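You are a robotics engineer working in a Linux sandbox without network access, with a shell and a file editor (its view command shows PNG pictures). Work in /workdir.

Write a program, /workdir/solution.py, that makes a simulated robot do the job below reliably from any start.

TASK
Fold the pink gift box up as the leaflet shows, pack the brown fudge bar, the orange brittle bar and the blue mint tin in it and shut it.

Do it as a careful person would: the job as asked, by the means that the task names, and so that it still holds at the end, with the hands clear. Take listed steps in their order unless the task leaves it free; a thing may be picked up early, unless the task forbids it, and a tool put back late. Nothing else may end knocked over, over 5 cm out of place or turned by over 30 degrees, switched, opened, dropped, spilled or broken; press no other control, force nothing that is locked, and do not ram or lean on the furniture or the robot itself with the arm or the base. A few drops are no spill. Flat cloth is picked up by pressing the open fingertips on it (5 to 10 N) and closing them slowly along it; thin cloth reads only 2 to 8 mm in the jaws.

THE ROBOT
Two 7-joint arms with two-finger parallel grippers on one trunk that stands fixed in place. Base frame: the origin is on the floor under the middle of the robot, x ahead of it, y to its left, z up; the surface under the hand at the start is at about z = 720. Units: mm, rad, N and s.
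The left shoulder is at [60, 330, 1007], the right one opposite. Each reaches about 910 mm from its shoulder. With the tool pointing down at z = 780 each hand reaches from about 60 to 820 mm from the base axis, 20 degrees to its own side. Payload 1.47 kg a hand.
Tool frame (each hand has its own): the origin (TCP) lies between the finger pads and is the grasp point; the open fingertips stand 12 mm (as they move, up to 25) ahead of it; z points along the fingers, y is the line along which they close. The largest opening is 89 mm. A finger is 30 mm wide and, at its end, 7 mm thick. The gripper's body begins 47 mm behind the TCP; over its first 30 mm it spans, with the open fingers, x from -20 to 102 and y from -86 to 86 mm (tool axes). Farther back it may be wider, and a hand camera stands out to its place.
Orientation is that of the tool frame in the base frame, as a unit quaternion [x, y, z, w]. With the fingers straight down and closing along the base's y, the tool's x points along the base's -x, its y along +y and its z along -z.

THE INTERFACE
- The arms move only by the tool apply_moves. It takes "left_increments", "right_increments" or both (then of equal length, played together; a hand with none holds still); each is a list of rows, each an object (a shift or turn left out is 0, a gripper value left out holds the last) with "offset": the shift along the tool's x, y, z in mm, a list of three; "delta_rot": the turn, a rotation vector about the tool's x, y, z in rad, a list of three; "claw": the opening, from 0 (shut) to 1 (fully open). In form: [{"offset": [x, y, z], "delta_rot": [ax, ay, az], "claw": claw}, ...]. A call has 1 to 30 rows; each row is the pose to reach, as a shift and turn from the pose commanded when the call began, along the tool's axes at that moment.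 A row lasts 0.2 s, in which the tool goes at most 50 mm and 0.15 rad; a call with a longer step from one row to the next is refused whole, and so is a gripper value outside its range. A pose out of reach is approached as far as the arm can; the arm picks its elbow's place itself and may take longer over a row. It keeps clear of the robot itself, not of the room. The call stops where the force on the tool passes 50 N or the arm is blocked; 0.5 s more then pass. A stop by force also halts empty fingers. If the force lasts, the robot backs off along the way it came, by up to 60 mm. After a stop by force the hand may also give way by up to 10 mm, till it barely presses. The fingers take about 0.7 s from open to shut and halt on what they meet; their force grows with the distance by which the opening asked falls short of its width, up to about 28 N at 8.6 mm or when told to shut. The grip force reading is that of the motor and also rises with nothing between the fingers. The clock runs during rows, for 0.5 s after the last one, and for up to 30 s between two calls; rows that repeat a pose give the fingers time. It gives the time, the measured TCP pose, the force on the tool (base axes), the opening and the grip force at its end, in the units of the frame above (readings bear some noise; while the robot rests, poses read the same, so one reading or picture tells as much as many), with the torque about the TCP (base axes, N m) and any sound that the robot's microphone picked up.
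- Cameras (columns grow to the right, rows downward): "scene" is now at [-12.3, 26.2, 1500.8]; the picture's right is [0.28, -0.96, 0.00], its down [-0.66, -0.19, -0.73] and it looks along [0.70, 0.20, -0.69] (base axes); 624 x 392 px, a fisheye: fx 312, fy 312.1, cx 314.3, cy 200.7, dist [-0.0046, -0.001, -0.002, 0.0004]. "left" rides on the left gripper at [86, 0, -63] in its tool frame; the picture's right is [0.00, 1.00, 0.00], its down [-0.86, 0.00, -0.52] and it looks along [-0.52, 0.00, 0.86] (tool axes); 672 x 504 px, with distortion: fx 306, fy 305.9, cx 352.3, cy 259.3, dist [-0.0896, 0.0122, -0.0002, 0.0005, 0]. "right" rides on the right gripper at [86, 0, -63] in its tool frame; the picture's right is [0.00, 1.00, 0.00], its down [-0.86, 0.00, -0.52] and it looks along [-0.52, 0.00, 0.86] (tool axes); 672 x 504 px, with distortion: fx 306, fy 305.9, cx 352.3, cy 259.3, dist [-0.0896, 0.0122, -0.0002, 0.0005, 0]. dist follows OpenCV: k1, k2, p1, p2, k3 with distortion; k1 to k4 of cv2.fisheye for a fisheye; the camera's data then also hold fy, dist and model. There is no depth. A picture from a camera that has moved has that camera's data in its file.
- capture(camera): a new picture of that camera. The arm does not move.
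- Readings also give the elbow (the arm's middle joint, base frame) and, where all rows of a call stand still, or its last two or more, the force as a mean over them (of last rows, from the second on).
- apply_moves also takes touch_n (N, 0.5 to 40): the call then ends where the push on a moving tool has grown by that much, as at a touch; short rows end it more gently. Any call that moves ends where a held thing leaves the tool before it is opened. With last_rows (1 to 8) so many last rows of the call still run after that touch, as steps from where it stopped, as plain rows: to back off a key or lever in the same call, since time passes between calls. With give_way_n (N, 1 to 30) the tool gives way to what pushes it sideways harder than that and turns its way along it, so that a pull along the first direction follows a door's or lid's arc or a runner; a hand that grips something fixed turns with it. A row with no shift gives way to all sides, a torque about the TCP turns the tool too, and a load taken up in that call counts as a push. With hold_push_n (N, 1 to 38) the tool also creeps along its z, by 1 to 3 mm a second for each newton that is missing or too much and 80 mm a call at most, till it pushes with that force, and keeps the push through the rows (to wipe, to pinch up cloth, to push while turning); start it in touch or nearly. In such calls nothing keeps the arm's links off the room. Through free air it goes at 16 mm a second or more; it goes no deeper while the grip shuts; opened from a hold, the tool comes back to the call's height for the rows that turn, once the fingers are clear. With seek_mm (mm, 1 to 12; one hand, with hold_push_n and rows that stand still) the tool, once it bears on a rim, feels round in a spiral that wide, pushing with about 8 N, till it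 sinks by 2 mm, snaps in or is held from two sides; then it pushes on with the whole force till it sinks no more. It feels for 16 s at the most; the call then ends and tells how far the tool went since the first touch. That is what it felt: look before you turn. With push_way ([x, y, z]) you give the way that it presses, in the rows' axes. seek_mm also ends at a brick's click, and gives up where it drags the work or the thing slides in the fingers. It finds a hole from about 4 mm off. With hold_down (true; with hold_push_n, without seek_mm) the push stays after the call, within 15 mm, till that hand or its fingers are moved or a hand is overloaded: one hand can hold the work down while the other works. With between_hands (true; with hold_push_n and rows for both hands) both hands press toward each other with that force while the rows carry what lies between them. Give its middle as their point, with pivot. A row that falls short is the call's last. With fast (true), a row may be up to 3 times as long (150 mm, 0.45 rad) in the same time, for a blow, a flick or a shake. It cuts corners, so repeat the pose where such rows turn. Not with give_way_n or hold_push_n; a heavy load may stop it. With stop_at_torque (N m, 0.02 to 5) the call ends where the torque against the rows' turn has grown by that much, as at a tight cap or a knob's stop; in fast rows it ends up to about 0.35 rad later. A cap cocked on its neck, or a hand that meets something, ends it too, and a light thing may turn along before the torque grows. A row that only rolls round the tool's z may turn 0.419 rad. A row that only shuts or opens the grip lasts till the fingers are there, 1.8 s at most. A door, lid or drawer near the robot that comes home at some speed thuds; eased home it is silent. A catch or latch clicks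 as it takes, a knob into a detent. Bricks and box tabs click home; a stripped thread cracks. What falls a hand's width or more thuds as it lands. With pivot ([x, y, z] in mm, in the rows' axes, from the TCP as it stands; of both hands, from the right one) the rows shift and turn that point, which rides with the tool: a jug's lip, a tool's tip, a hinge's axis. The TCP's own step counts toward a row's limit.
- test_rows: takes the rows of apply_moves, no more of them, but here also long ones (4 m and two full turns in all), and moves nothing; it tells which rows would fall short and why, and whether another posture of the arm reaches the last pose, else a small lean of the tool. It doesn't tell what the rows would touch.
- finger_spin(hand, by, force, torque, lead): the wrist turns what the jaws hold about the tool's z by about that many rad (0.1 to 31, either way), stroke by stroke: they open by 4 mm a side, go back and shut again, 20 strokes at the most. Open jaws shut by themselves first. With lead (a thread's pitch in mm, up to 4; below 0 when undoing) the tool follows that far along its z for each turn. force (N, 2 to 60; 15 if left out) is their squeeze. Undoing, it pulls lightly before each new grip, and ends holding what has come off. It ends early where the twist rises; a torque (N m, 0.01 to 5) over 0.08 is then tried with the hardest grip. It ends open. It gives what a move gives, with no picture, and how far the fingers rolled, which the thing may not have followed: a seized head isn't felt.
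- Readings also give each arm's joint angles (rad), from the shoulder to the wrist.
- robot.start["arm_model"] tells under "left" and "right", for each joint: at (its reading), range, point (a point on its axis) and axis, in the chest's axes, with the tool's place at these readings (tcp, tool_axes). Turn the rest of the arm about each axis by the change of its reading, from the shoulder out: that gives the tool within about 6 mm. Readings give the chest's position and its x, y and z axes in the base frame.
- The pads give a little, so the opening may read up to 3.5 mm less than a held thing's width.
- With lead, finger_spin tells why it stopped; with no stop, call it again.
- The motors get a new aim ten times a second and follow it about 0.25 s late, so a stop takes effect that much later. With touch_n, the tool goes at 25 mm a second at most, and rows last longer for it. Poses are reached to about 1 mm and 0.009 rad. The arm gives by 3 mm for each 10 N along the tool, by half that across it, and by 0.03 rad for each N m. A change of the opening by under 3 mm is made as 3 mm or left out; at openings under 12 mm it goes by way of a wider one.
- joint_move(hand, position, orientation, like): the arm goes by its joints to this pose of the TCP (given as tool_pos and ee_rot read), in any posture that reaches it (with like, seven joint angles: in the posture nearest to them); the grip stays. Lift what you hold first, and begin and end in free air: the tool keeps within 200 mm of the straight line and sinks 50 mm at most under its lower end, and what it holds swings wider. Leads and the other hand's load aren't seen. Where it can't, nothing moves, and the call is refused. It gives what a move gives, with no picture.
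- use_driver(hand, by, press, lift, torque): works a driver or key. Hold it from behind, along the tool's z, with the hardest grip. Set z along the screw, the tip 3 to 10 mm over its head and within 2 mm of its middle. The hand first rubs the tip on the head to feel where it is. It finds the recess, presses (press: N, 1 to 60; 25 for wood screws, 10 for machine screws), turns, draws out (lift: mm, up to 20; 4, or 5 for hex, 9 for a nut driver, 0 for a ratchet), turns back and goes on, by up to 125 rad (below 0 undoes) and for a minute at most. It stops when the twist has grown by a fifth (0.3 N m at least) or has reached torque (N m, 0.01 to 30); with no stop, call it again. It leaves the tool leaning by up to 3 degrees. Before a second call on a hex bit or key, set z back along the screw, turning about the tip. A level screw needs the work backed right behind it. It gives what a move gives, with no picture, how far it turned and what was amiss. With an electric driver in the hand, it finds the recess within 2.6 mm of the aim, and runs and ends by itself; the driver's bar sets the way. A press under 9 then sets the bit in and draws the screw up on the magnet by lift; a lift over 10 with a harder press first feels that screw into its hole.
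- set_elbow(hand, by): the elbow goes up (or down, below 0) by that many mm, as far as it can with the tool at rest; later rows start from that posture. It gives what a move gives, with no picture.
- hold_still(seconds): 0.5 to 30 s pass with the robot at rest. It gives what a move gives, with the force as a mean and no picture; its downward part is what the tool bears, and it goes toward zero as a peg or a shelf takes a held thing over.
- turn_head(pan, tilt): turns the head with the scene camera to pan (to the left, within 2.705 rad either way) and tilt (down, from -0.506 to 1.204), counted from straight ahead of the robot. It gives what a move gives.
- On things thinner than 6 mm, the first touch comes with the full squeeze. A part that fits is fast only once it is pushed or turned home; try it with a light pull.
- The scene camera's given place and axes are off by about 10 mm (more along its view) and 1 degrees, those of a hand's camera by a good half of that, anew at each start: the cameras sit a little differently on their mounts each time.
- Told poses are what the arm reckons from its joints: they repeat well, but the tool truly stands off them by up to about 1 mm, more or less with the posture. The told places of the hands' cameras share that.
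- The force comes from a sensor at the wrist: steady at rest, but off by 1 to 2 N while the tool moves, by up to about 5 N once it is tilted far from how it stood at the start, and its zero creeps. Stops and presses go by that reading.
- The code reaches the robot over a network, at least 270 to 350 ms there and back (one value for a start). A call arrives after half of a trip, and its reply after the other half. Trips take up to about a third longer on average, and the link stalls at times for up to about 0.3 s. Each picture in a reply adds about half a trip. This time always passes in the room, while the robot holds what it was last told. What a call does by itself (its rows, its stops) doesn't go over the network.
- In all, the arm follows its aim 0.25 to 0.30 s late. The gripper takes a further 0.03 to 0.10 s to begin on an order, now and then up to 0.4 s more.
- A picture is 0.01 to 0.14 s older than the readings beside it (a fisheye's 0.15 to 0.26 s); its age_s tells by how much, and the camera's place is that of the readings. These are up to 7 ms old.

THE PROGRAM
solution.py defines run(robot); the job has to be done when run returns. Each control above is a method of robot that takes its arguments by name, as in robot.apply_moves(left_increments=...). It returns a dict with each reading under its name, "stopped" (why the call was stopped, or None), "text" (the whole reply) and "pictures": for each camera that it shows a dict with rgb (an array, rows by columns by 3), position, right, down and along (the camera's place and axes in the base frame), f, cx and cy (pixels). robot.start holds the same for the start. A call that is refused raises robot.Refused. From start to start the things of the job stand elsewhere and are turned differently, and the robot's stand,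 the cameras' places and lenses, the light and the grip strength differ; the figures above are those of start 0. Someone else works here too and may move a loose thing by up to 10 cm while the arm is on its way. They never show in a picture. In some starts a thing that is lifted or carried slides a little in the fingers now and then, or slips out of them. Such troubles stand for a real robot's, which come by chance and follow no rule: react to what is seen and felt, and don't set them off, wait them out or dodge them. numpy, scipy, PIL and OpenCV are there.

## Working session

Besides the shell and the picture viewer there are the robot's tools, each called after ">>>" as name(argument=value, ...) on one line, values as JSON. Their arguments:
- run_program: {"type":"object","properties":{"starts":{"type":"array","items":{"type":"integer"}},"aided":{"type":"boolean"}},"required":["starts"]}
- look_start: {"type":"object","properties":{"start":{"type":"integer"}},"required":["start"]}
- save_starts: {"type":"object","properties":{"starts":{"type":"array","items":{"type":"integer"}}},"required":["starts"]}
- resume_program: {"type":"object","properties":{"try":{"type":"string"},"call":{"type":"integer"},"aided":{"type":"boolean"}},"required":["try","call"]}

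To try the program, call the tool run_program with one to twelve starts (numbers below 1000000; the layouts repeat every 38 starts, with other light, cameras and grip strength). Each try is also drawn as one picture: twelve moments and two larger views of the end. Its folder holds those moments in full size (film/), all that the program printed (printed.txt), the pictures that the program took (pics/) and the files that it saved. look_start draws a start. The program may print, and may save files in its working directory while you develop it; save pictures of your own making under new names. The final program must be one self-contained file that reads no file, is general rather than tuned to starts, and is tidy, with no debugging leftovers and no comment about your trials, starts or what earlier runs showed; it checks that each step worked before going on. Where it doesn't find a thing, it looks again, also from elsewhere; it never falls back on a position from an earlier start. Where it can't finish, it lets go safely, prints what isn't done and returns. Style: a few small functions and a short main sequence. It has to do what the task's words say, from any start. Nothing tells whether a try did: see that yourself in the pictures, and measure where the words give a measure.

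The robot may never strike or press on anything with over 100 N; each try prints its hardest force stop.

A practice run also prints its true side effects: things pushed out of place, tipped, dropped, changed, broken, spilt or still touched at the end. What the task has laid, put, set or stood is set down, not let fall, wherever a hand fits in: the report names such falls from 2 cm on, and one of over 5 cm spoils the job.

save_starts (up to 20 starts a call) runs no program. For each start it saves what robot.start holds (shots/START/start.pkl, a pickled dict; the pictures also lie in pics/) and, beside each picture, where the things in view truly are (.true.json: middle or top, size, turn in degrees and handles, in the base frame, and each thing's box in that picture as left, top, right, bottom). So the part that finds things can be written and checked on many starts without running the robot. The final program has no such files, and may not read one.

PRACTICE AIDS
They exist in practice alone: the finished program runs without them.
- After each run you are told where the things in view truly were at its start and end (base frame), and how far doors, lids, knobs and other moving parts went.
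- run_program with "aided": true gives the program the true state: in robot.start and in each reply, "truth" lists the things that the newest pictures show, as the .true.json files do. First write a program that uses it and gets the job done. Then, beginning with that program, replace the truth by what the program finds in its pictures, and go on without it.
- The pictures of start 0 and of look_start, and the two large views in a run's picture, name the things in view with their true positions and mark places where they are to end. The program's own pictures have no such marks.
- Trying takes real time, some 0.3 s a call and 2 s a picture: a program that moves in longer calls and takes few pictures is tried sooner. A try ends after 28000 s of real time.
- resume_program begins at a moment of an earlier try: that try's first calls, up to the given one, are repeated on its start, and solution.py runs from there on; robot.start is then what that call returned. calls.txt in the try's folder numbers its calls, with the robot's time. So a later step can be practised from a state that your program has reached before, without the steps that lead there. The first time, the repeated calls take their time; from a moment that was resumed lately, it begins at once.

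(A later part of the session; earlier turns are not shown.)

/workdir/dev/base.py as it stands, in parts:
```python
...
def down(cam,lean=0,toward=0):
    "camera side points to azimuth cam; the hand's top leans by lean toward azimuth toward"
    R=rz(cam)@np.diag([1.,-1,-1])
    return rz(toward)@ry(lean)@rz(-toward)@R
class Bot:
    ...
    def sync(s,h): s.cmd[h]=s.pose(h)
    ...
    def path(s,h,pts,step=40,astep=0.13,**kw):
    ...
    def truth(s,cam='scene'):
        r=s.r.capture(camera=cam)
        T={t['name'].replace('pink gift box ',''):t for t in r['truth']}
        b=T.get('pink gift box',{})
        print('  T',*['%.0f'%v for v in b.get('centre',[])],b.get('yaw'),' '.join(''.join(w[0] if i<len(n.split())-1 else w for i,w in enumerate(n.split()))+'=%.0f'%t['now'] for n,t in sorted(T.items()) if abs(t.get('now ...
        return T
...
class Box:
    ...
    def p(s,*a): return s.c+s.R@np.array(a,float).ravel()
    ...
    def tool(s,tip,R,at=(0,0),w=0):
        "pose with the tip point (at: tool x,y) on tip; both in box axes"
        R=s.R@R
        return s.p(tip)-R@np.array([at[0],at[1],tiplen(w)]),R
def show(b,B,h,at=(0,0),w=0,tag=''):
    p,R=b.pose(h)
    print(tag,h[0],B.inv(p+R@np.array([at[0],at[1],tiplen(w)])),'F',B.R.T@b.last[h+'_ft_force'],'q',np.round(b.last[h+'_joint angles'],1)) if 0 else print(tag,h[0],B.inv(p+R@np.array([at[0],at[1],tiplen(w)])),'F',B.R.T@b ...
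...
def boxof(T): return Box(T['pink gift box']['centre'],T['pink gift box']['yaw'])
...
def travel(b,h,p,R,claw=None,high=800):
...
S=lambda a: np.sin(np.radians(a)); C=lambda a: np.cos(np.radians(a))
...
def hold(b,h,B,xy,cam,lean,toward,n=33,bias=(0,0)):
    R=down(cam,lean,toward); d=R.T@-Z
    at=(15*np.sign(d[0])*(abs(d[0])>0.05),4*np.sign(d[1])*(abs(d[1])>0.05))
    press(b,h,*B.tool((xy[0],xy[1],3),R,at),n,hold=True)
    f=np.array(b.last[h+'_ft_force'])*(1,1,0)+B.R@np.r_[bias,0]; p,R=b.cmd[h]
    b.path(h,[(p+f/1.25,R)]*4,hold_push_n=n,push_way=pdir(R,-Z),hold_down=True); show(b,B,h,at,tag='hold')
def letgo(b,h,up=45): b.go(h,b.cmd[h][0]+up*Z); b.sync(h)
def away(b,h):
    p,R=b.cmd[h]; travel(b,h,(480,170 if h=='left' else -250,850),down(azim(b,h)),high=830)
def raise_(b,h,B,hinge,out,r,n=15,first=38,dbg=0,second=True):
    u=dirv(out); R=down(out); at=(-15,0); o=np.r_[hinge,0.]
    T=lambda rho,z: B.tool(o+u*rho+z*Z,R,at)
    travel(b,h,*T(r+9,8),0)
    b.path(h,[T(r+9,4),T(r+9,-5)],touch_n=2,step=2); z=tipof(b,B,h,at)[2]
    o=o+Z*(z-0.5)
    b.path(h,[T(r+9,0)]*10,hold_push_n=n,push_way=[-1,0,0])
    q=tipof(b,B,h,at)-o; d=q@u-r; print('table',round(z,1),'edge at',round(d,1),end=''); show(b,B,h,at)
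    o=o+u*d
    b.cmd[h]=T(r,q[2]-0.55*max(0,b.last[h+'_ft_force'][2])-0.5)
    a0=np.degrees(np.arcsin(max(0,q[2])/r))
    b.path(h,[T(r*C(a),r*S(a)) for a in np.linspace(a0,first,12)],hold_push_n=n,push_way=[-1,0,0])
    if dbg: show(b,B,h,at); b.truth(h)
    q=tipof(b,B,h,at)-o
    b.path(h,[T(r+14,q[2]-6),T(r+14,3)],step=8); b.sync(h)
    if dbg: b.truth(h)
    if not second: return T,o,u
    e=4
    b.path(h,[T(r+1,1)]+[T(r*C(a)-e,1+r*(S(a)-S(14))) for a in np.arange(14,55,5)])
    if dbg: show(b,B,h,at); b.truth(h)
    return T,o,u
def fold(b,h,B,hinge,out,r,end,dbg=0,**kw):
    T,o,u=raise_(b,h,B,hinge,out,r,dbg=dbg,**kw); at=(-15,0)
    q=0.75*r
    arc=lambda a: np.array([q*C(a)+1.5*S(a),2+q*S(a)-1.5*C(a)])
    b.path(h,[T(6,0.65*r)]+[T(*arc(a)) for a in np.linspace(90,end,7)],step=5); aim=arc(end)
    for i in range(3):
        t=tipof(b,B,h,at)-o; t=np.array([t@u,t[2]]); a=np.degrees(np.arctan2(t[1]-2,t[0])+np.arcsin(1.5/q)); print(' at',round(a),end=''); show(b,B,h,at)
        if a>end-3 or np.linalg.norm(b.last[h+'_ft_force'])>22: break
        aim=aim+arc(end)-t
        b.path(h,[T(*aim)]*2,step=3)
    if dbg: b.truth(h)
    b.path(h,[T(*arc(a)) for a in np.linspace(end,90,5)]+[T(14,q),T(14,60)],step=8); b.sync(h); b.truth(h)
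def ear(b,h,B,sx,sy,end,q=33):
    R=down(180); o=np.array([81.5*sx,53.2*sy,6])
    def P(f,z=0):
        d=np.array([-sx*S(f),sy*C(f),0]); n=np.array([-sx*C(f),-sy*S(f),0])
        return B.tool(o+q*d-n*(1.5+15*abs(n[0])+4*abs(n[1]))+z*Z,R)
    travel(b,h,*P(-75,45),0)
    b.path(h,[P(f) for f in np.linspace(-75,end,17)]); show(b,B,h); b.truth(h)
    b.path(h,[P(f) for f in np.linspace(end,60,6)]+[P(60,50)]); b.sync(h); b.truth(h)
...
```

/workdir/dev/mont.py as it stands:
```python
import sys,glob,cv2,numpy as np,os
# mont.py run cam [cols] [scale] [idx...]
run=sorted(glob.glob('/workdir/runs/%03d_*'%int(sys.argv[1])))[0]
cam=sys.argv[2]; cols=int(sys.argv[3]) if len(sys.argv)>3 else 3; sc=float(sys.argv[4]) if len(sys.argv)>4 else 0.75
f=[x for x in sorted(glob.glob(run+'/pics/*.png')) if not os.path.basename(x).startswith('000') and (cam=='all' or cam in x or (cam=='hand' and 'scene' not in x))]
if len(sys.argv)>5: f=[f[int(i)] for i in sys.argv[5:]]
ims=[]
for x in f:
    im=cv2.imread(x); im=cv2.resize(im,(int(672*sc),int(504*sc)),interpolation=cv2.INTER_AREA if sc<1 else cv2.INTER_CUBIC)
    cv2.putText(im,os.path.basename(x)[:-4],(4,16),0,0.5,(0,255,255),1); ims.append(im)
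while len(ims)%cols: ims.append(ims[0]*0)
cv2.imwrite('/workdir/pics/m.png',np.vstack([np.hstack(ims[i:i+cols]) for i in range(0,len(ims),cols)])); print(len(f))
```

```bash
cd /workdir && ls pics start0 start0/pics runs/026_start1 runs/026_start1/pics && cat runs/026_start1/printed.txt
```

```text
pics:
b004.png
b011.png
l0.png
m.png
m0.png
m1.png
o.png
o0.png
o1.png

runs/026_start1:
calls.txt
film
film.png
pics
printed.txt
solution.py

runs/026_start1/pics:
141_scene.json
141_scene.png
142_scene.json
142_scene.png
152_left.json
152_left.png
154_left.json
154_left.png
157_left.json
157_left.png
159_left.json
159_left.png
161_left.json
161_left.png
163_left.json
163_left.png
167_left.json
167_left.png
169_left.json
169_left.png
171_left.json
171_left.png
173_left.json
173_left.png
175_left.json
175_left.png
178_left.json
178_left.png
180_left.json
180_left.png
182_left.json
182_left.png
184_left.json
184_left.png
186_left.json
186_left.png
191_scene.json
191_scene.png

start0:
pics

start0/pics:
000_left.json
000_left.png
000_right.json
000_right.png
000_scene.json
000_scene.png
  T 526 -29 722 180.0 lfear=80 rbear=81 rfear=80
hold r [44.  24.7  1.5] F [ 1.1  3.6 32.2]table 0.5 edge at 0.4 l [   9.2 -139.9    0. ] F [  2.7 -13.    6.6] l [   9.2 -123.3   36.6] F [ 0.2 -7.1  4.1]  T 527 -29 721 180.0 fwall=2 iwall=15 lfear=80 lside=84 rfear=80 rside=82 wtop=39
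  T 527 -29 721 180.0 lfear=80 lside=84 rfear=80 rside=82 wtop=16
 l [  10.7 -126.    28.7] F [ 0.  -2.2 -0.1]  T 527 -29 721 180.0 fwall=12 iwall=7 lfear=80 lside=84 rfear=80 rside=82 wtop=30
 l [ 10.1 -97.   57.7] F [-0.2 -2.2  0.1]  T 527 -28 721 180.0 fwall=39 iwall=9 lbear=79 lfear=80 lside=84 rbear=81 rside=82 wtop=34
 l [  9.5 -45.6  56.8] F [ 0.1 -3.6  3.5]  T 527 -28 721 180.0 fwall=92 iwall=5 lbear=79 lfear=103 lside=82 rbear=81 rfear=101 rside=80 wtop=31
  T 527 -28 721 180.0 fwall=46 iwall=2 lbear=79 lfear=80 lside=81 rbear=81 rfear=80 rside=80 wtop=17
(-75, 60) A [-29.2 -76.   59.4] w 30.8 0.0 F [-0.3 -1.   0. ]
  T 527 -28 721 180.0 fwall=79 iwall=2 lbear=79 lfear=87 lside=80 rbear=81 rside=79 wtop=19
(-42, 54) A [-29.8 -42.4  54.5] w 31.1 0.1 F [ 0.1 -2.6  2. ]
  T 527 -28 721 180.0 fwall=93 iwall=8 lbear=79 lfear=108 lside=80 rbear=81 rside=79 wtop=34
(-32, 45) A [-29.7 -31.2  47.4] w 32.5 0.1 F [-0.5 -1.3  4. ]
  T 527 -28 721 180.0 fwall=93 iwall=10 lbear=79 lfear=108 lside=80 rbear=81 rside=78 wtop=44
(-31, 30) A [-30.8 -29.6  32.7] w 33.3 0.6 F [-0.3 -1.7  5.6]
  T 527 -28 721 180.0 fwall=93 iwall=7 lbear=79 lfear=104 lside=80 rbear=81 rside=79 wtop=44
(-31, 10) A [-32.4 -28.8  20. ] w 36.1 14.8 F [ 3.7 -6.1 18.1]
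  T 527 -28 721 180.0 fwall=92 iwall=12 lbear=79 lfear=101 lside=80 rbear=81 rside=79 wtop=54
22 A [-32.5 -30.1  18.8] w 35.6 14.7 F [ 3.8 -5.8 17.8]
  T 527 -28 721 180.0 fwall=90 iwall=13 lbear=79 lfear=99 lside=80 rbear=81 rside=79 wtop=56
15 A [-32.6 -31.1  18.3] w 34.7 12.3 F [ 0.9 -1.3 15.5]
  T 527 -28 721 180.0 fwall=88 iwall=13 lbear=79 lfear=97 lside=80 rbear=81 rside=79 wtop=58
10 A [-32.6 -33.2  17.7] w 33.6 16.6 F [-0.6  0.2 13.4]
  T 527 -28 721 180.0 fwall=88 iwall=15 lbear=79 lfear=96 lside=80 rbear=81 rside=80 wtop=60
   ! stopped in row 7 (left hand): the held thing left the tool; the commanded pose is now the measured one []
off A [-29.1 -36.6  48.8] w 33.6 16.2 F [-0.3 -0.9  1.2]
  T 527 -28 721 180.0 fwall=77 iwall=4 lbear=79 lfear=86 lside=80 rbear=81 rside=80 wtop=38
   ! stopped in row 3 (left hand): the held thing left the tool; the commanded pose is now the measured one []
  T 527 -28 721 180.0 fwall=53 iwall=3 lbear=79 lfear=80 lside=80 rbear=81 rfear=80 rside=80 wtop=33
  T 522 -30 722 180.0 fwall=53 iwall=3 lfear=80 rbear=81 rfear=80 wtop=33
```

View /workdir/start0/pics/000_scene.png

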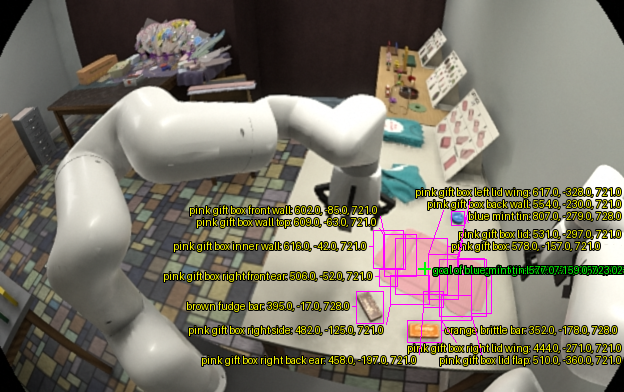

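```bash
cd /workdir && python dev/mont.py 26 left 3 0.75 4 5 6 7 8 10 && cat runs/025_start1/printed.txt
```

```text
6
  T [526.0, -29.0, 722.0] 180.0 0 lfear=80 rbear=81 rfear=80
hold r [44.6 24.6  1.5] F [ 0.5  3.1 33.7] q [ 0.1  0.5  0.4  2.3 -0.1  0.2 -2.6]
table 0.5 edge at 0.1 l [   9.  -139.6    0.1] F [  1.4 -12.5   5.5] q [ 0.5  0.5 -0.1  2.1  0.   0.6  2. ]
 l [   8.7 -124.    36.2] F [-0.3 -7.7  4.1] q [ 0.5  0.4 -0.1  2.1  0.   0.6  2. ]
  T [527.0, -29.0, 721.0] 180.0 0 fwall=2 iwall=15 lfear=80 lside=84 rbear=81 rfear=80 rside=82 wtop=36
  T [527.0, -29.0, 721.0] 180.0 0 lfear=80 lside=84 rbear=81 rfear=80 rside=82 wtop=14
 l [   9.5 -123.1   24.3] F [-0.1 -6.1  2.7] q [ 0.5  0.4 -0.1  2.1  0.   0.6  2. ]
  T [527.0, -29.0, 721.0] 180.0 0 fwall=4 iwall=12 lfear=80 lside=84 rbear=81 rfear=80 rside=82 wtop=39
 l [ 10.8 -59.2  28.2] F [-0.4 -2.1  1.9] q [ 0.6  0.5 -0.   2.   0.   0.7  2.1]
  T [527.0, -29.0, 721.0] 180.0 0 fwall=6 iwall=8 lbear=79 lfear=92 lside=84 rbear=81 rfear=92 rside=82 wtop=138
  T [527.0, -29.0, 721.0] 180.0 0 iwall=2 lbear=79 lfear=80 lside=84 rbear=81 rfear=80 rside=82 wtop=73
(-75, 60) A [-30.  -74.6  59.9] w 30.8 0.1 F [-0.1  0.1  0.2]
  T [527.0, -29.0, 721.0] 180.0 0 iwall=2 lbear=79 lfear=80 lside=84 rbear=81 rfear=80 rside=82 wtop=73
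(-42, 54) A [-30.  -41.8  53.7] w 30.8 0.1 F [-0.1  0.2  0.4]
  T [527.0, -29.0, 721.0] 180.0 0 iwall=2 lbear=79 lfear=80 lside=84 rbear=81 rfear=80 rside=82 wtop=73
(-32, 45) A [-30.1 -31.4  45.3] w 30.8 0.0 F [-0.2  0.4  0.3]
  T [527.0, -29.0, 721.0] 180.0 0 iwall=2 lbear=79 lfear=80 lside=84 rbear=81 rfear=80 rside=82 wtop=73
(-31, 30) A [-29.7 -30.9  29.4] w 30.8 0.0 F [-0.2  0.3  0. ]
  T [527.0, -29.0, 721.0] 180.0 0 iwall=1 lbear=79 lfear=82 lside=85 rbear=81 rfear=80 rside=82 wtop=73
(-31, 10) A [-30.  -30.9  10.1] w 30.8 0.1 F [-0.3  0.3  0.1]
  T [527.0, -29.0, 721.0] 180.0 0 iwall=1 lbear=79 lfear=82 lside=85 rbear=81 rfear=80 rside=82 wtop=73
22 A [-30.2 -36.2   7.9] w 22.1 0.1 F [-0.1  0.3  0.2]
  T [527.0, -29.0, 721.0] 180.0 0 iwall=1 lbear=79 lfear=86 lside=85 rbear=81 rfear=80 rside=82 wtop=73
15 A [-29.6 -43.4   7.7] w 14.8 0.1 F [-0.   0.4  0.3]
  T [527.0, -29.0, 721.0] 180.0 0 iwall=1 lbear=79 lfear=86 lside=85 rbear=81 rfear=80 rside=82 wtop=73
10 A [-30.1 -47.4   8.2] w 10.1 0.2 F [-0.3  0.1 -0.1]
  T [527.0, -29.0, 721.0] 180.0 0 iwall=1 lbear=79 lfear=87 lside=84 rbear=81 rfear=80 rside=82 wtop=73
off A [-29.8 -41.5  70.3] w 22.1 0.0 F [-0.3  0.1  0. ]
  T [527.0, -28.0, 721.0] 180.0 0 iwall=1 lbear=79 lfear=80 lside=84 rbear=81 rfear=80 rside=82 wtop=73
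  T [527.0, -28.0, 721.0] 180.0 0 iwall=1 lbear=79 lfear=80 lside=84 rbear=81 rfear=80 rside=82 wtop=73
  T [521.0, -31.0, 722.0] 180.0 0 iwall=1 lfear=80 rbear=81 rfear=80 wtop=73
```

View /workdir/pics/m.png

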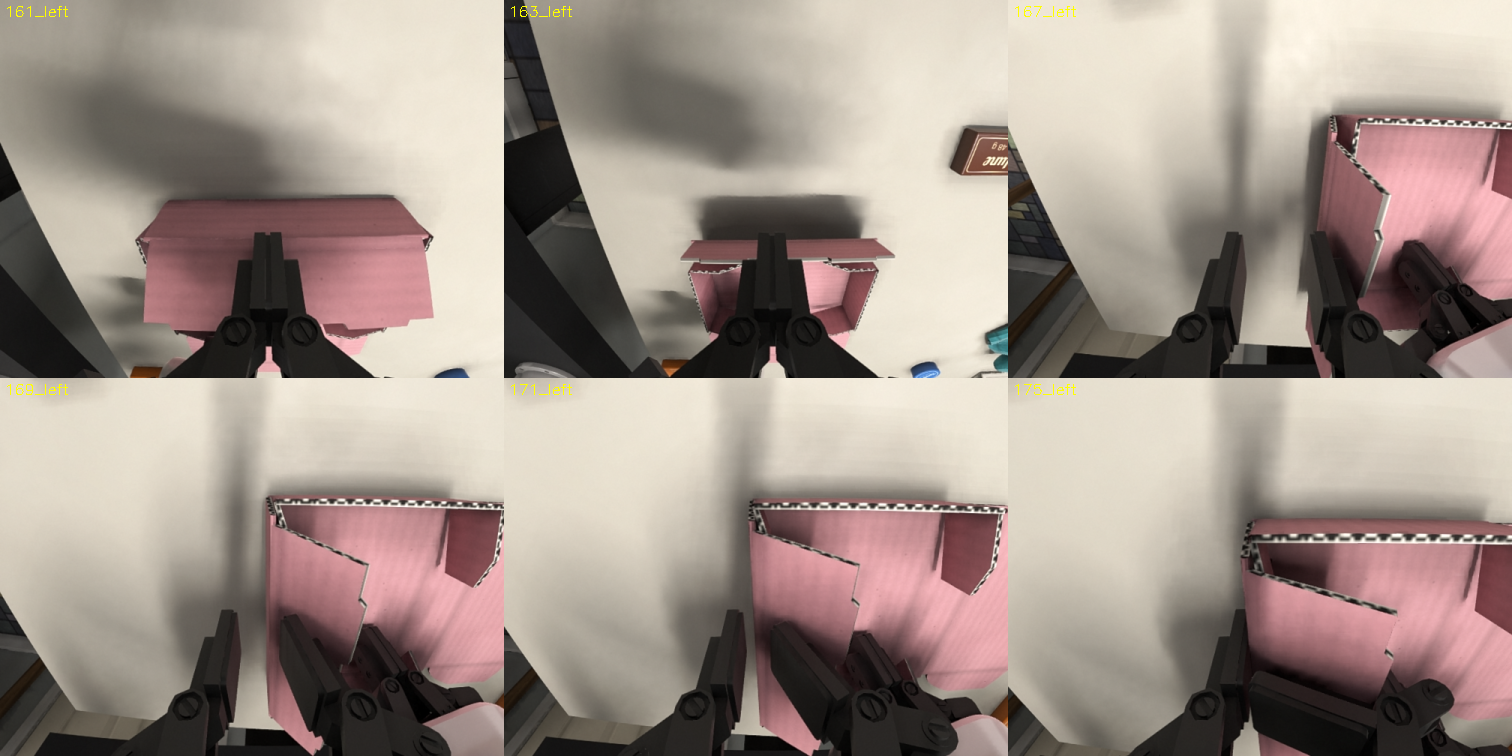

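```bash
cd /workdir
cat > dev/t1.py <<'E'
def front1(b,B,dbg=1):
    h='left'
    T,o,u=raise_(b,h,B,(10,-99),270,40.5,n=13,first=52,dbg=0,second=False)
    L=lambda y,z,x=-30: B.tool((x,y,z),down(270),(-15,0))
    P=lambda a,r=78: L(-56.6-r*C(a),r*S(a)-9)
    b.path(h,[L(-153,3),L(-141,1),L(-137,1)]+[P(a) for a in (9,14,19,24,30,36,42,48,54,60)]+[L(-74,61),L(-57,61),L(-40,60)],step=6); show(b,B,h,(-15,0)); b.truth(h)
    for pts in ([(-20,54)],[(5,43)],[(2,28)],[(-3,20)],[(-8,15)]):
        b.path(h,[L(*p) for p in pts],step=5); show(b,B,h,(-15,0)); b.truth(h)
    b.path(h,[L(0,24),L(3,43),L(-25,62),L(-45,80),L(-45,100)],step=10); b.sync(h); b.truth(h)
def run(robot):
    b=Bot(robot)
    B=boxof(b.truth())
    hold(b,'right',B,(45,25),0,15,60,bias=(0,-5))
    front1(b,B)
E
cat dev/base.py dev/t1.py > solution.py
```

```text
(no output)
```

>>> resume_program(try="runs/024_start1", call=110, aided=true)

```text
start 1: the program ran to its end; ended at 279 s after 25 calls; force stops 0; side effects: gift box is still touched; picture: runs/027_start1/film.png
truly, at the start (base frame, mm): pink gift box middle [567.0, -147.0, 721.0], turned -163.0 degrees; brown fudge bar middle [399.0, -33.0, 728.0], turned 148.0 degrees; pink gift box inside top [568.0, -149.0, 723.0], turned -163.0 degrees; orange brittle bar middle [360.0, -276.0, 728.0], turned -175.0 degrees; blue mint tin middle [816.0, -320.0, 728.0], turned -125.0 degrees; pink gift box right back ear middle [493.0, -249.0, 721.0], turned to 0.0 degrees (shut 90.0, open 0.0); pink gift box right lid wing middle [524.0, -317.0, 721.0], turned to 0.0 degrees (shut 90.0, open 0.0); pink gift box right side middle [470.0, -177.0, 721.0], turned to -0.0 degrees (shut 90.0, open 0.0); pink gift box lid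 middle [610.0, -288.0, 721.0], turned to 0.0 degrees (shut 90.0, open 0.0); pink gift box back wall middle [589.0, -220.0, 721.0], turned to 0.0 degrees (shut 90.0, open 0.0); pink gift box right front ear middle [448.0, -103.0, 721.0], turned to -0.0 degrees (shut 90.0, open 0.0); pink gift box lid flap middle [629.0, -352.0, 721.0], turned to 0.0 degrees (shut 90.0, open 0.0); pink gift box inner wall middle [532.0, -31.0, 721.0], turned to 0.0 degrees (shut 90.0, open 0.0); pink gift box wall top middle [538.0, -52.0, 721.0], turned to -0.0 degrees (shut 90.0, open 0.0); pink gift box front wall middle [545.0, -74.0, 721.0], turned to -0.0 degrees (shut 90.0, open 0.0); pink gift box left front ear middle [641.0, -44.0, 721.0], turned to -0.0 degrees (shut 90.0, open 0.0)
truly, at the end (base frame, mm): pink gift box middle [527.0, -29.0, 721.0], turned 180.0 degrees; brown fudge bar middle [720.0, 130.0, 728.0], turned -180.0 degrees; pink gift box inside top [527.0, -30.0, 723.0], turned 180.0 degrees; orange brittle bar middle [360.0, -276.0, 728.0], turned -175.0 degrees; blue mint tin middle [816.0, -320.0, 728.0], turned -125.0 degrees; pink gift box right back ear middle [465.0, -85.0, 743.0], turned to 80.6 degrees (shut 90.0, open 0.0); pink gift box right side middle [444.0, -28.0, 741.0], turned to 84.5 degrees (shut 90.0, open 0.0); pink gift box back wall middle [527.0, -105.0, 721.0], turned to 0.0 degrees (shut 90.0, open 0.0); pink gift box inner wall middle [528.0, 47.0, 778.0], turned to 21.7 degrees (shut 90.0, open 0.0); pink gift box right front ear middle [468.0, 28.0, 743.0], turned to 82.9 degrees (shut 90.0, open 0.0); pink gift box wall top middle [528.0, 52.0, 756.0], turned to 29.8 degrees (shut 90.0, open 0.0); pink gift box left back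 ear middle [588.0, -87.0, 743.0], turned to 79.1 degrees (shut 90.0, open 0.0); pink gift box front wall middle [528.0, 40.0, 737.0], turned to 53.3 degrees (shut 90.0, open 0.0); pink gift box left front ear middle [587.0, 27.0, 743.0], turned to 83.3 degrees (shut 90.0, open 0.0); pink gift box left side middle [611.0, -29.0, 741.0], turned to 85.0 degrees (shut 90.0, open 0.0); pink gift box lid middle [526.0, -176.0, 722.0], turned to 0.0 degrees (shut 90.0, open 0.0)
truly, parts that move: pink gift box right back ear turns from 90 (shut) to 0 (open) degrees: 0 at the start, 0 to 80.6 on the way, 80.6 at the end; pink gift box right lid wing turns from 90 (shut) to 0 (open) degrees: 0 at the start, 0 to 0.1 on the way, 0 at the end; pink gift box right side turns from 90 (shut) to 0 (open) degrees: -0 at the start, -0 to 84.5 on the way, 84.5 at the end; pink gift box lid turns from 90 (shut) to 0 (open) degrees: 0 at the start, 0 to 0 on the way, 0 at the end; pink gift box back wall turns from 90 (shut) to 0 (open) degrees: 0 at the start, 0 to 0 on the way, 0 at the end; pink gift box right front ear turns from 90 (shut) to 0 (open) degrees: -0 at the start, -0 to 114.6 on the way, 82.9 at the end; pink gift box lid flap turns from 90 (shut) to 0 (open) degrees: 0 at the start, 0 to 0 on the way, 0 at the end; pink gift box inner wall turns from 90 (shut) to 0 (open) degrees: 0 at the start, 0 to 44.5 on the way, 21.7 at the end
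  T 526 -29 722 180.0 lfear=80 rbear=81 rfear=80
hold r [43.4 24.2  1.5] F [ 0.5  3.8 32.3]table 0.5 edge at 0.6 l [  10.3 -140.1    0.3] F [  3.3 -12.8   6.2] l [-31.1 -41.8  61.2] F [-1.5 -3.1  2.4]  T 527 -29 721 180.0 fwall=91 iwall=7 lbear=79 lfear=96 lside=82 rbear=81 rside=80 wtop=31
 l [-30.7 -21.2  55.6] F [-0.7 -2.6  2.8]  T 527 -29 721 180.0 fwall=94 iwall=10 lbear=79 lfear=119 lside=80 rbear=81 rfear=114 rside=80 wtop=56
 l [-31.7   3.7  47.9] F [-0.7 -3.7  7.1]  T 527 -29 721 180.0 fwall=94 iwall=25 lbear=79 lfear=117 lside=80 rbear=81 rside=81 wtop=58
 l [-31.6   4.2  43.9] F [ 7.  -4.7 24. ]  T 527 -29 721 180.0 fwall=94 iwall=36 lbear=79 lfear=116 lside=81 rbear=81 rside=82 wtop=54
 l [-31.8   3.7  42.9] F [10.  -2.5 33.2]  T 527 -29 721 180.0 fwall=93 iwall=40 lbear=79 lfear=116 lside=82 rbear=81 rside=82 wtop=53
 l [-31.7   3.3  42.1] F [10.8  0.8 37.5]  T 527 -29 721 180.0 fwall=93 iwall=44 lbear=79 lfear=116 lside=84 rbear=81 rside=84 wtop=53
  T 527 -29 721 180.0 fwall=53 iwall=22 lbear=79 lfear=83 lside=85 rbear=81 rside=84 wtop=30
```

```bash
cd /workdir && python dev/mont.py 27 left 3 0.75 0 1 2 3 5 6 && ls runs/027_start1/film
```

```text
6
00_230s.png
01_230s.png
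02_230s.png
03_230s.png
04_230s.png
05_243s.png
06_243s.png
07_261s.png
08_261s.png
09_275s.png
10_275s.png
11_279s.png
```

View /workdir/pics/m.png

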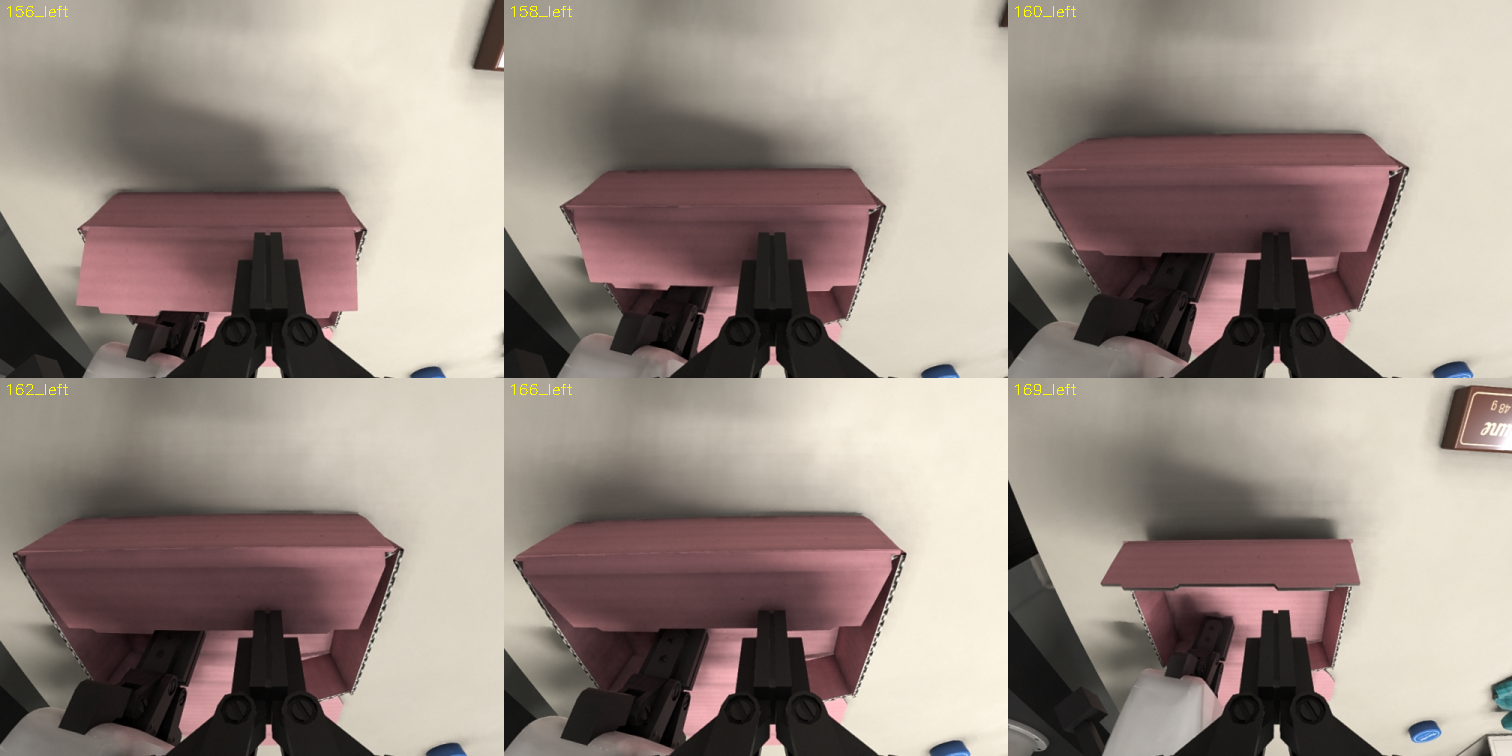

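```bash
cd /workdir && sed -n '/^def run/,$p' runs/024_start1/solution.py; cat runs/024_start1/printed.txt
```

```text
def run(robot):
    b=Bot(robot)
    B=boxof(b.truth())
    hold(b,'left',B,(35,-10),90,25,270,bias=(-5,0))
    fold(b,'right',B,(-81.5,15),180,39.5,156,dbg=1)
    away(b,'right'); letgo(b,'left')
    B=boxof(b.truth())
    hold(b,'left',B,(-35,-10),90,25,270,bias=(5,0))
    travel(b,'right',B.p(136,200,110),B.R@down(0))
    fold(b,'right',B,(81.5,15),0,39.5,156,dbg=1)
    away(b,'right'); letgo(b,'left')
    B=boxof(b.truth())
    hold(b,'left',B,(0,-85),90,20,270,15)
    ear(b,'right',B,1,1,150)
    ear(b,'right',B,-1,1,150)
    away(b,'right'); letgo(b,'left'); away(b,'left')
    B=boxof(b.truth())
    hold(b,'right',B,(0,110),270,20,90,15)
    ear(b,'left',B,1,-1,150)
    ear(b,'left',B,-1,-1,150)
    b.go('left',B.p(0,-60,160)); b.truth('left')
    away(b,'left'); letgo(b,'right'); away(b,'right'); b.truth()
  T [537.0, -34.0, 722.0] -180.0 0 
hold l [33.9 -8.9  2.4] F [ 4.5  1.6 33.1] q [ 0.2  0.6  0.4  2.1  0.5  0.3 -1.5]
table -0.0 edge at -0.7 r [-120.3   17.6    4. ] F [-13.6  -0.7   0. ] q [ 0.5  1.  -0.   1.3  0.   0.9  0.4]
 r [-111.1   17.9   26.3] F [-11.    0.6   4.4] q [ 0.5  0.9 -0.   1.3  0.   0.9  0.4]
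  T [537.0, -35.0, 721.0] 179.0 0 lside=42
  T [537.0, -35.0, 721.0] 179.0 0 lside=19
 r [-103.1   15.2   20.7] F [-5.3 -0.7  1.6] q [ 0.5  0.9 -0.   1.3  0.   0.9  0.4]
  T [537.0, -35.0, 721.0] 179.0 0 lside=58
 at 139 r [-62.4  16.3  19.2] F [-7.5  0.9  9.1] q [ 0.5  0.8 -0.   1.6  0.   0.8  0.4]
 at 146 r [-59.4  16.4  17.5] F [-15.2  -0.1   8.6] q [ 0.5  0.7 -0.   1.6  0.   0.8  0.5]
 at 153 r [-54.5  16.5  16.4] F [-14.4   0.9  10.5] q [ 0.5  0.7 -0.   1.6  0.   0.8  0.5]
  T [537.0, -35.0, 721.0] 179.0 0 lbear=-68 lfear=-69 lside=159
  T [537.0, -35.0, 721.0] 179.0 0 lbear=-35 lfear=-35 lside=88
  T [535.0, -31.0, 722.0] 179.0 0 lfear=-35 lside=88
hold l [-38.2  -8.4   2.6] F [-4.9  2.2 31.2] q [ 0.2  0.7  0.4  1.8  0.4  0.4 -1.4]
table 0.1 edge at -3.7 r [117.3  15.5   0.2] F [15.   2.7  9.1] q [ 0.6  0.4  0.1  2.3 -0.   0.5 -2.4]
 r [105.8  15.5  28.5] F [11.3  2.6  6. ] q [ 0.6  0.3  0.1  2.3 -0.   0.6 -2.4]
  T [538.0, -33.0, 721.0] 179.0 0 lbear=-35 lside=88 rside=47
  T [538.0, -33.0, 721.0] 179.0 0 lbear=-35 lside=88 rside=20
 r [100.5  15.4  20.2] F [ 3.4 -0.7 -1.5] q [ 0.6  0.3  0.1  2.3 -0.1  0.5 -2.4]
  T [538.0, -33.0, 721.0] 179.0 0 lbear=-35 lside=88 rside=58
 at 144 r [57.  15.5 18.4] F [13.   5.2 12.9] q [ 0.5  0.4  0.1  2.1 -0.1  0.6 -2.5]
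 at 156 r [53.2 15.  14. ] F [14.7  4.3 12.3] q [ 0.5  0.4  0.1  2.1 -0.1  0.6 -2.5]
  T [538.0, -33.0, 721.0] 179.0 0 lbear=-35 lside=88 rbear=-71 rfear=-71 rside=159
  T [538.0, -33.0, 721.0] 179.0 0 lbear=-35 lfear=-35 lside=88 rbear=-34 rfear=-34 rside=84
  T [529.0, -29.0, 722.0] -180.0 0 lbear=-35 lfear=-35 lside=88 rfear=-34 rside=84
hold l [ -0.1 -85.1   3. ] F [-1.1  1.5 15.6] q [ 0.1  0.6  0.4  2.1  0.3  0.4 -1.5]
 r [50.5 32.4  6.3] F [-0.3  0.1 -0.1] q [ 0.6  0.4  0.   2.1 -0.   0.5  0.6]
  T [529.0, -29.0, 722.0] 180.0 0 lbear=-35 lside=88 rbear=151 rfear=-34 rside=82
  T [529.0, -29.0, 722.0] 180.0 0 lbear=-35 lside=88 rbear=81 rfear=-34 rside=81
 r [-49.7  32.2   6.7] F [ 0.   0.6 -0.2] q [ 0.5  0.7 -0.   1.7  0.   0.7  0.5]
  T [529.0, -29.0, 722.0] 180.0 0 lbear=150 lfear=-35 lside=86 rbear=81 rfear=-34 rside=81
  T [529.0, -29.0, 722.0] 180.0 0 lbear=79 lfear=-35 lside=84 rbear=81 rfear=-34 rside=81
  T [528.0, -28.0, 722.0] -180.0 0 lbear=79 lfear=-35 rfear=-34
hold r [ -0.2 110.3   2.4] F [-2.7 -1.5 14. ] q [ 0.1  0.5  0.3  2.2  0.5  0.4 -1.7]
 l [ 50.  -32.1   6.7] F [-0.5 -0.2  0.4] q [ 0.5  0.5  0.2  2.  -0.1  0.6  0.8]
  T [528.0, -28.0, 722.0] -180.0 0 lbear=79 rbear=81 rfear=150 rside=83
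  T [528.0, -28.0, 721.0] -180.0 0 lbear=79 rbear=81 rfear=80 rside=82
 l [-49.9 -32.3   5.9] F [ 0.4 -0.2  0.3] q [ 0.5  0.8  0.1  1.6 -0.1  0.8  0.6]
  T [528.0, -28.0, 722.0] -180.0 0 lbear=79 lfear=150 lside=86 rbear=81
  T [528.0, -28.0, 722.0] -180.0 0 lbear=79 lfear=80 lside=84 rbear=81
  T [528.0, -28.0, 721.0] -180.0 0 lbear=79 lfear=80 lside=84 rbear=81 rfear=80 rside=82
  T [526.0, -29.0, 722.0] 180.0 0 lfear=80 rbear=81 rfear=80
```

```bash
cd /workdir && python - <<'E'
s=open('dev/base.py').read()
s=s.replace("def fold(b,h,B,hinge,out,r,end,dbg=0,**kw):","def fold(b,h,B,hinge,out,r,end,dbg=0,wait=0,**kw):")
s=s.replace("    if dbg: b.truth(h)\n    b.path(h,[T(*arc(a)) for a in np.linspace(end,90,5)]","    if wait: b.r.hold_still(seconds=wait)\n    if dbg: b.truth(h)\n    b.path(h,[T(*arc(a)) for a in np.linspace(end,90,5)]")
s=s.replace("def ear(b,h,B,sx,sy,end,q=33):","def ear(b,h,B,sx,sy,end,q=33,wait=0):")
s=s.replace("np.linspace(-75,end,17)]); show(b,B,h); b.truth(h)","np.linspace(-75,end,17)]+[P(end)]*int(wait*5))")
s=s[:s.index('def front1')]
open('dev/base.py','w').write(s)
t=open('dev/t1.py').read()
open('dev/base.py','a').write(t[:t.index('def run')])
E
cat > dev/t1.py <<'E'
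def run(robot):
    b=Bot(robot)
    B=boxof(b.truth())
    hold(b,'left',B,(35,-10),90,25,270,bias=(-5,0))
    fold(b,'right',B,(-81.5,15),180,39.5,156,wait=8)
    away(b,'right'); letgo(b,'left')
    B=boxof(b.truth())
    hold(b,'left',B,(-35,-10),90,25,270,bias=(5,0))
    travel(b,'right',B.p(136,200,110),B.R@down(0))
    fold(b,'right',B,(81.5,15),0,39.5,156,wait=16)
    away(b,'right'); letgo(b,'left')
    B=boxof(b.truth())
    hold(b,'left',B,(0,-85),90,20,270,15)
    ear(b,'right',B,1,1,150,wait=2)
    ear(b,'right',B,-1,1,160,wait=2)
    away(b,'right'); letgo(b,'left'); away(b,'left')
    B=boxof(b.truth())
    hold(b,'right',B,(0,110),270,20,90,15)
    ear(b,'left',B,1,-1,150)
    ear(b,'left',B,-1,-1,150)
    away(b,'left'); letgo(b,'right'); away(b,'right')
    B=boxof(b.truth())
    hold(b,'right',B,(45,25),0,15,60,bias=(0,-5))
    front1(b,B)
E
cat dev/base.py dev/t1.py > solution.py
```

```text
(no output)
```

>>> resume_program(try="runs/015_start1", call=27, aided=true)

```text
start 1: the program ran to its end; ended at 302 s after 95 calls; force stops 0; side effects: gift box is still touched; picture: runs/028_start1/film.png
truly, at the start (base frame, mm): pink gift box middle [567.0, -147.0, 721.0], turned -163.0 degrees; brown fudge bar middle [399.0, -33.0, 728.0], turned 148.0 degrees; pink gift box inside top [568.0, -149.0, 723.0], turned -163.0 degrees; orange brittle bar middle [360.0, -276.0, 728.0], turned -175.0 degrees; blue mint tin middle [816.0, -320.0, 728.0], turned -125.0 degrees; pink gift box right back ear middle [493.0, -249.0, 721.0], turned to 0.0 degrees (shut 90.0, open 0.0); pink gift box right lid wing middle [524.0, -317.0, 721.0], turned to 0.0 degrees (shut 90.0, open 0.0); pink gift box right side middle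 [470.0, -177.0, 721.0], turned to -0.0 degrees (shut 90.0, open 0.0); pink gift box lid middle [610.0, -288.0, 721.0], turned to 0.0 degrees (shut 90.0, open 0.0); pink gift box back wall middle [589.0, -220.0, 721.0], turned to 0.0 degrees (shut 90.0, open 0.0); pink gift box right front ear middle [448.0, -103.0, 721.0], turned to -0.0 degrees (shut 90.0, open 0.0); pink gift box lid flap middle [629.0, -352.0, 721.0], turned to 0.0 degrees (shut 90.0, open 0.0); pink gift box inner wall middle [532.0, -31.0, 721.0], turned to 0.0 degrees (shut 90.0, open 0.0); pink gift box wall top middle [538.0, -52.0, 721.0], turned to -0.0 degrees (shut 90.0, open 0.0); pink gift box front wall middle [545.0, -74.0, 721.0], turned to -0.0 degrees (shut 90.0, open 0.0); pink gift box left front ear middle [641.0, -44.0, 721.0], turned to -0.0 degrees (shut 90.0, open 0.0)
truly, at the end (base frame, mm): pink gift box middle [528.0, -29.0, 721.0], turned 180.0 degrees; brown fudge bar middle [720.0, 130.0, 728.0], turned -180.0 degrees; pink gift box inside top [528.0, -31.0, 723.0], turned 180.0 degrees; orange brittle bar middle [360.0, -276.0, 728.0], turned -175.0 degrees; blue mint tin middle [816.0, -320.0, 728.0], turned -125.0 degrees; pink gift box right back ear middle [469.0, -84.0, 741.0], turned to 85.1 degrees (shut 90.0, open 0.0); pink gift box right side middle [447.0, -29.0, 741.0], turned to 90.8 degrees (shut 90.0, open 0.0); pink gift box back wall middle [528.0, -106.0, 721.0], turned to 0.0 degrees (shut 90.0, open 0.0); pink gift box inner wall middle [529.0, 40.0, 773.0], turned to 21.7 degrees (shut 90.0, open 0.0); pink gift box right front ear middle [471.0, 25.0, 741.0], turned to 87.3 degrees (shut 90.0, open 0.0); pink gift box wall top middle [529.0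, 52.0, 754.0], turned to 55.7 degrees (shut 90.0, open 0.0); pink gift box left back ear middle [587.0, -83.0, 741.0], turned to 88.7 degrees (shut 90.0, open 0.0); pink gift box front wall middle [529.0, 40.0, 736.0], turned to 48.1 degrees (shut 90.0, open 0.0); pink gift box left front ear middle [585.0, 25.0, 741.0], turned to 87.3 degrees (shut 90.0, open 0.0); pink gift box left side middle [609.0, -30.0, 741.0], turned to 90.8 degrees (shut 90.0, open 0.0); pink gift box lid middle [528.0, -177.0, 722.0], turned to 0.0 degrees (shut 90.0, open 0.0)
truly, parts that move: pink gift box right back ear turns from 90 (shut) to 0 (open) degrees: 0 at the start, -73.4 to 152.4 on the way, 85.1 at the end; pink gift box right lid wing turns from 90 (shut) to 0 (open) degrees: 0 at the start, 0 to 0.1 on the way, 0.1 at the end; pink gift box right side turns from 90 (shut) to 0 (open) degrees: -0 at the start, -0 to 158.8 on the way, 90.8 at the end; pink gift box lid turns from 90 (shut) to 0 (open) degrees: 0 at the start, 0 to 0.2 on the way, 0 at the end; pink gift box back wall turns from 90 (shut) to 0 (open) degrees: 0 at the start, -0.3 to 0 on the way, 0 at the end; pink gift box right front ear turns from 90 (shut) to 0 (open) degrees: -0 at the start, -73.4 to 151.7 on the way, 87.3 at the end; pink gift box lid flap turns from 90 (shut) to 0 (open) degrees: 0 at the start, 0 to 0 on the way, 0 at the end; pink gift box inner wall turns from 90 (shut) to 0 (open) degrees: 0 at the start, 0 to 46.8 on the way, 21.7 at the end
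  T 537 -34 722 -180.0 
hold l [33.9 -8.9  2.4] F [ 4.5  1.6 33.1]table -0.0 edge at -0.1 r [-120.9   16.2    3.2] F [-15.   -1.5  -0.3] at 139 r [-62.8  15.9  19.2] F [-7.8  1.8  8.3] at 145 r [-60.3  15.9  17.9] F [-15.    0.6   8.2] at 153 r [-55.4  15.9  16.4] F [-15.    0.8  10.7]  T 537 -35 721 179.0 lbear=-43 lfear=-43 lside=95
  T 535 -32 722 179.0 lfear=-43 lside=95
hold l [-37.3  -8.5   2.6] F [-2.9  1.6 32.2]table 0.3 edge at -3.1 r [117.9  14.5   0. ] F [15.3  2.7  8.8] at 144 r [56.4 15.1 19.4] F [11.7  4.2 11.2] at 154 r [53.7 14.8 15.3] F [13.2  5.  13.5]  T 538 -33 721 180.0 lfear=-43 lside=95 rbear=-42 rfear=-42 rside=95
  T 529 -29 722 -180.0 lbear=-43 lfear=-43 lside=95 rbear=-42 rfear=-42 rside=95
hold l [ -1.  -84.9   2.7] F [-1.   1.5 15.4]  T 530 -29 722 -180.0 lbear=-43 lside=95 rbear=85 rfear=-42 rside=89
  T 530 -29 722 -180.0 lbear=89 lfear=-43 lside=89 rbear=85 rfear=-42 rside=89
  T 529 -29 722 -180.0 lbear=89 lfear=-43 rfear=-42
hold r [  0.1 110.5   2.5] F [-1.7 -1.8 14.8]  T 529 -29 722 -180.0 lbear=89 rbear=85 rfear=79 rside=90
  T 529 -29 722 -180.0 lbear=89 lfear=79 lside=90 rbear=85
  T 527 -29 722 -180.0 lfear=79 rbear=85 rfear=79
hold r [45.6 24.9  1.6] F [ 0.5  3.1 33.5]table 0.3 edge at -0.2 l [   8.4 -139.3    0.5] F [  3.1 -12.5   6.1] l [-29.9 -41.9  60.1] F [-0.4 -3.6  2.3]  T 528 -30 721 180.0 fwall=91 iwall=7 lbear=89 lfear=91 lside=85 rbear=85 rfear=91 rside=85 wtop=33
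 l [-29.7 -20.4  55.1] F [-0.8 -2.2  3.1]  T 528 -30 721 180.0 fwall=91 iwall=11 lbear=89 lfear=94 lside=85 rbear=85 rfear=95 rside=85 wtop=60
 l [-29.2   4.8  43.8] F [-0.7 -1.8  3.1]  T 528 -30 721 180.0 fwall=91 iwall=12 lbear=89 lfear=98 lside=87 rbear=85 rfear=98 rside=87 wtop=77
 l [-29.5   4.   30.6] F [-0.4  0.1  4.7]  T 528 -30 721 180.0 fwall=91 iwall=18 lbear=89 lfear=95 lside=91 rbear=85 rfear=95 rside=91 wtop=97
 l [-29.6   1.1  24.4] F [-0.3  1.8  6.7]  T 528 -30 721 180.0 fwall=91 iwall=32 lbear=89 lfear=93 lside=91 rbear=85 rfear=93 rside=91 wtop=99
 l [-29.5  -3.   19. ] F [-0.9  3.1  5.2]  T 528 -29 721 180.0 fwall=91 iwall=47 lbear=89 lfear=91 lside=91 rbear=85 rfear=91 rside=91 wtop=99
  T 528 -29 721 180.0 fwall=48 iwall=22 lbear=89 lfear=87 lside=91 rbear=85 rfear=87 rside=91 wtop=56
```

```bash
cd /workdir
tail -22 runs/028_start1/calls.txt | cut -c1-150; sed -n '/^def run/,$p' runs/022_start1/solution.py | head -40; grep -l flap runs/0*/printed.txt
```

```text
101 260.1 s apply_moves
102 261.8 s apply_moves
103 265.6 s apply_moves
104 267.9 s apply_moves
105 270.8 s apply_moves
106 274.1 s apply_moves
107 276.5 s apply_moves
108 283.4 s apply_moves
109 286.3 s apply_moves
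110 286.6 s capture
111 288.7 s apply_moves
112 289.0 s capture
113 291.2 s apply_moves
114 291.5 s capture
115 293.3 s apply_moves
116 293.7 s capture
117 295.1 s apply_moves
118 295.5 s capture
119 296.9 s apply_moves
120 297.2 s capture
121 300.9 s apply_moves
122 301.2 s capture
def run(robot):
    b=Bot(robot)
    B=boxof(b.truth())
    hold(b,'left',B,(35,-10),90,25,270)
    fold(b,'right',B,(-81.5,15),180,39.5,(90,120,135,150,165),dbg=1)
    away(b,'right'); letgo(b,'left')
    B=boxof(b.truth())
    hold(b,'left',B,(-35,-10),90,25,270)
    travel(b,'right',B.p(136,200,110),B.R@down(0))
    fold(b,'right',B,(81.5,15),0,39.5,(165,),dbg=1,wait=4)
    away(b,'right'); letgo(b,'left')
    B=boxof(b.truth())
    hold(b,'left',B,(0,-85),90,20,270,15)
    ear(b,'right',B,1,1,(120,165))
    ear(b,'right',B,-1,1,(175,),wait=3)
    away(b,'right'); letgo(b,'left'); away(b,'left')
    B=boxof(b.truth())
    hold(b,'right',B,(0,110),270,20,90,15)
    ear(b,'left',B,1,-1,(175,))
    ear(b,'left',B,-1,-1,(185,),wait=3)
    b.go('left',B.p(0,-60,160)); b.truth('left')
    away(b,'left'); letgo(b,'right'); away(b,'right'); b.truth()
runs/013_start1/printed.txt
```

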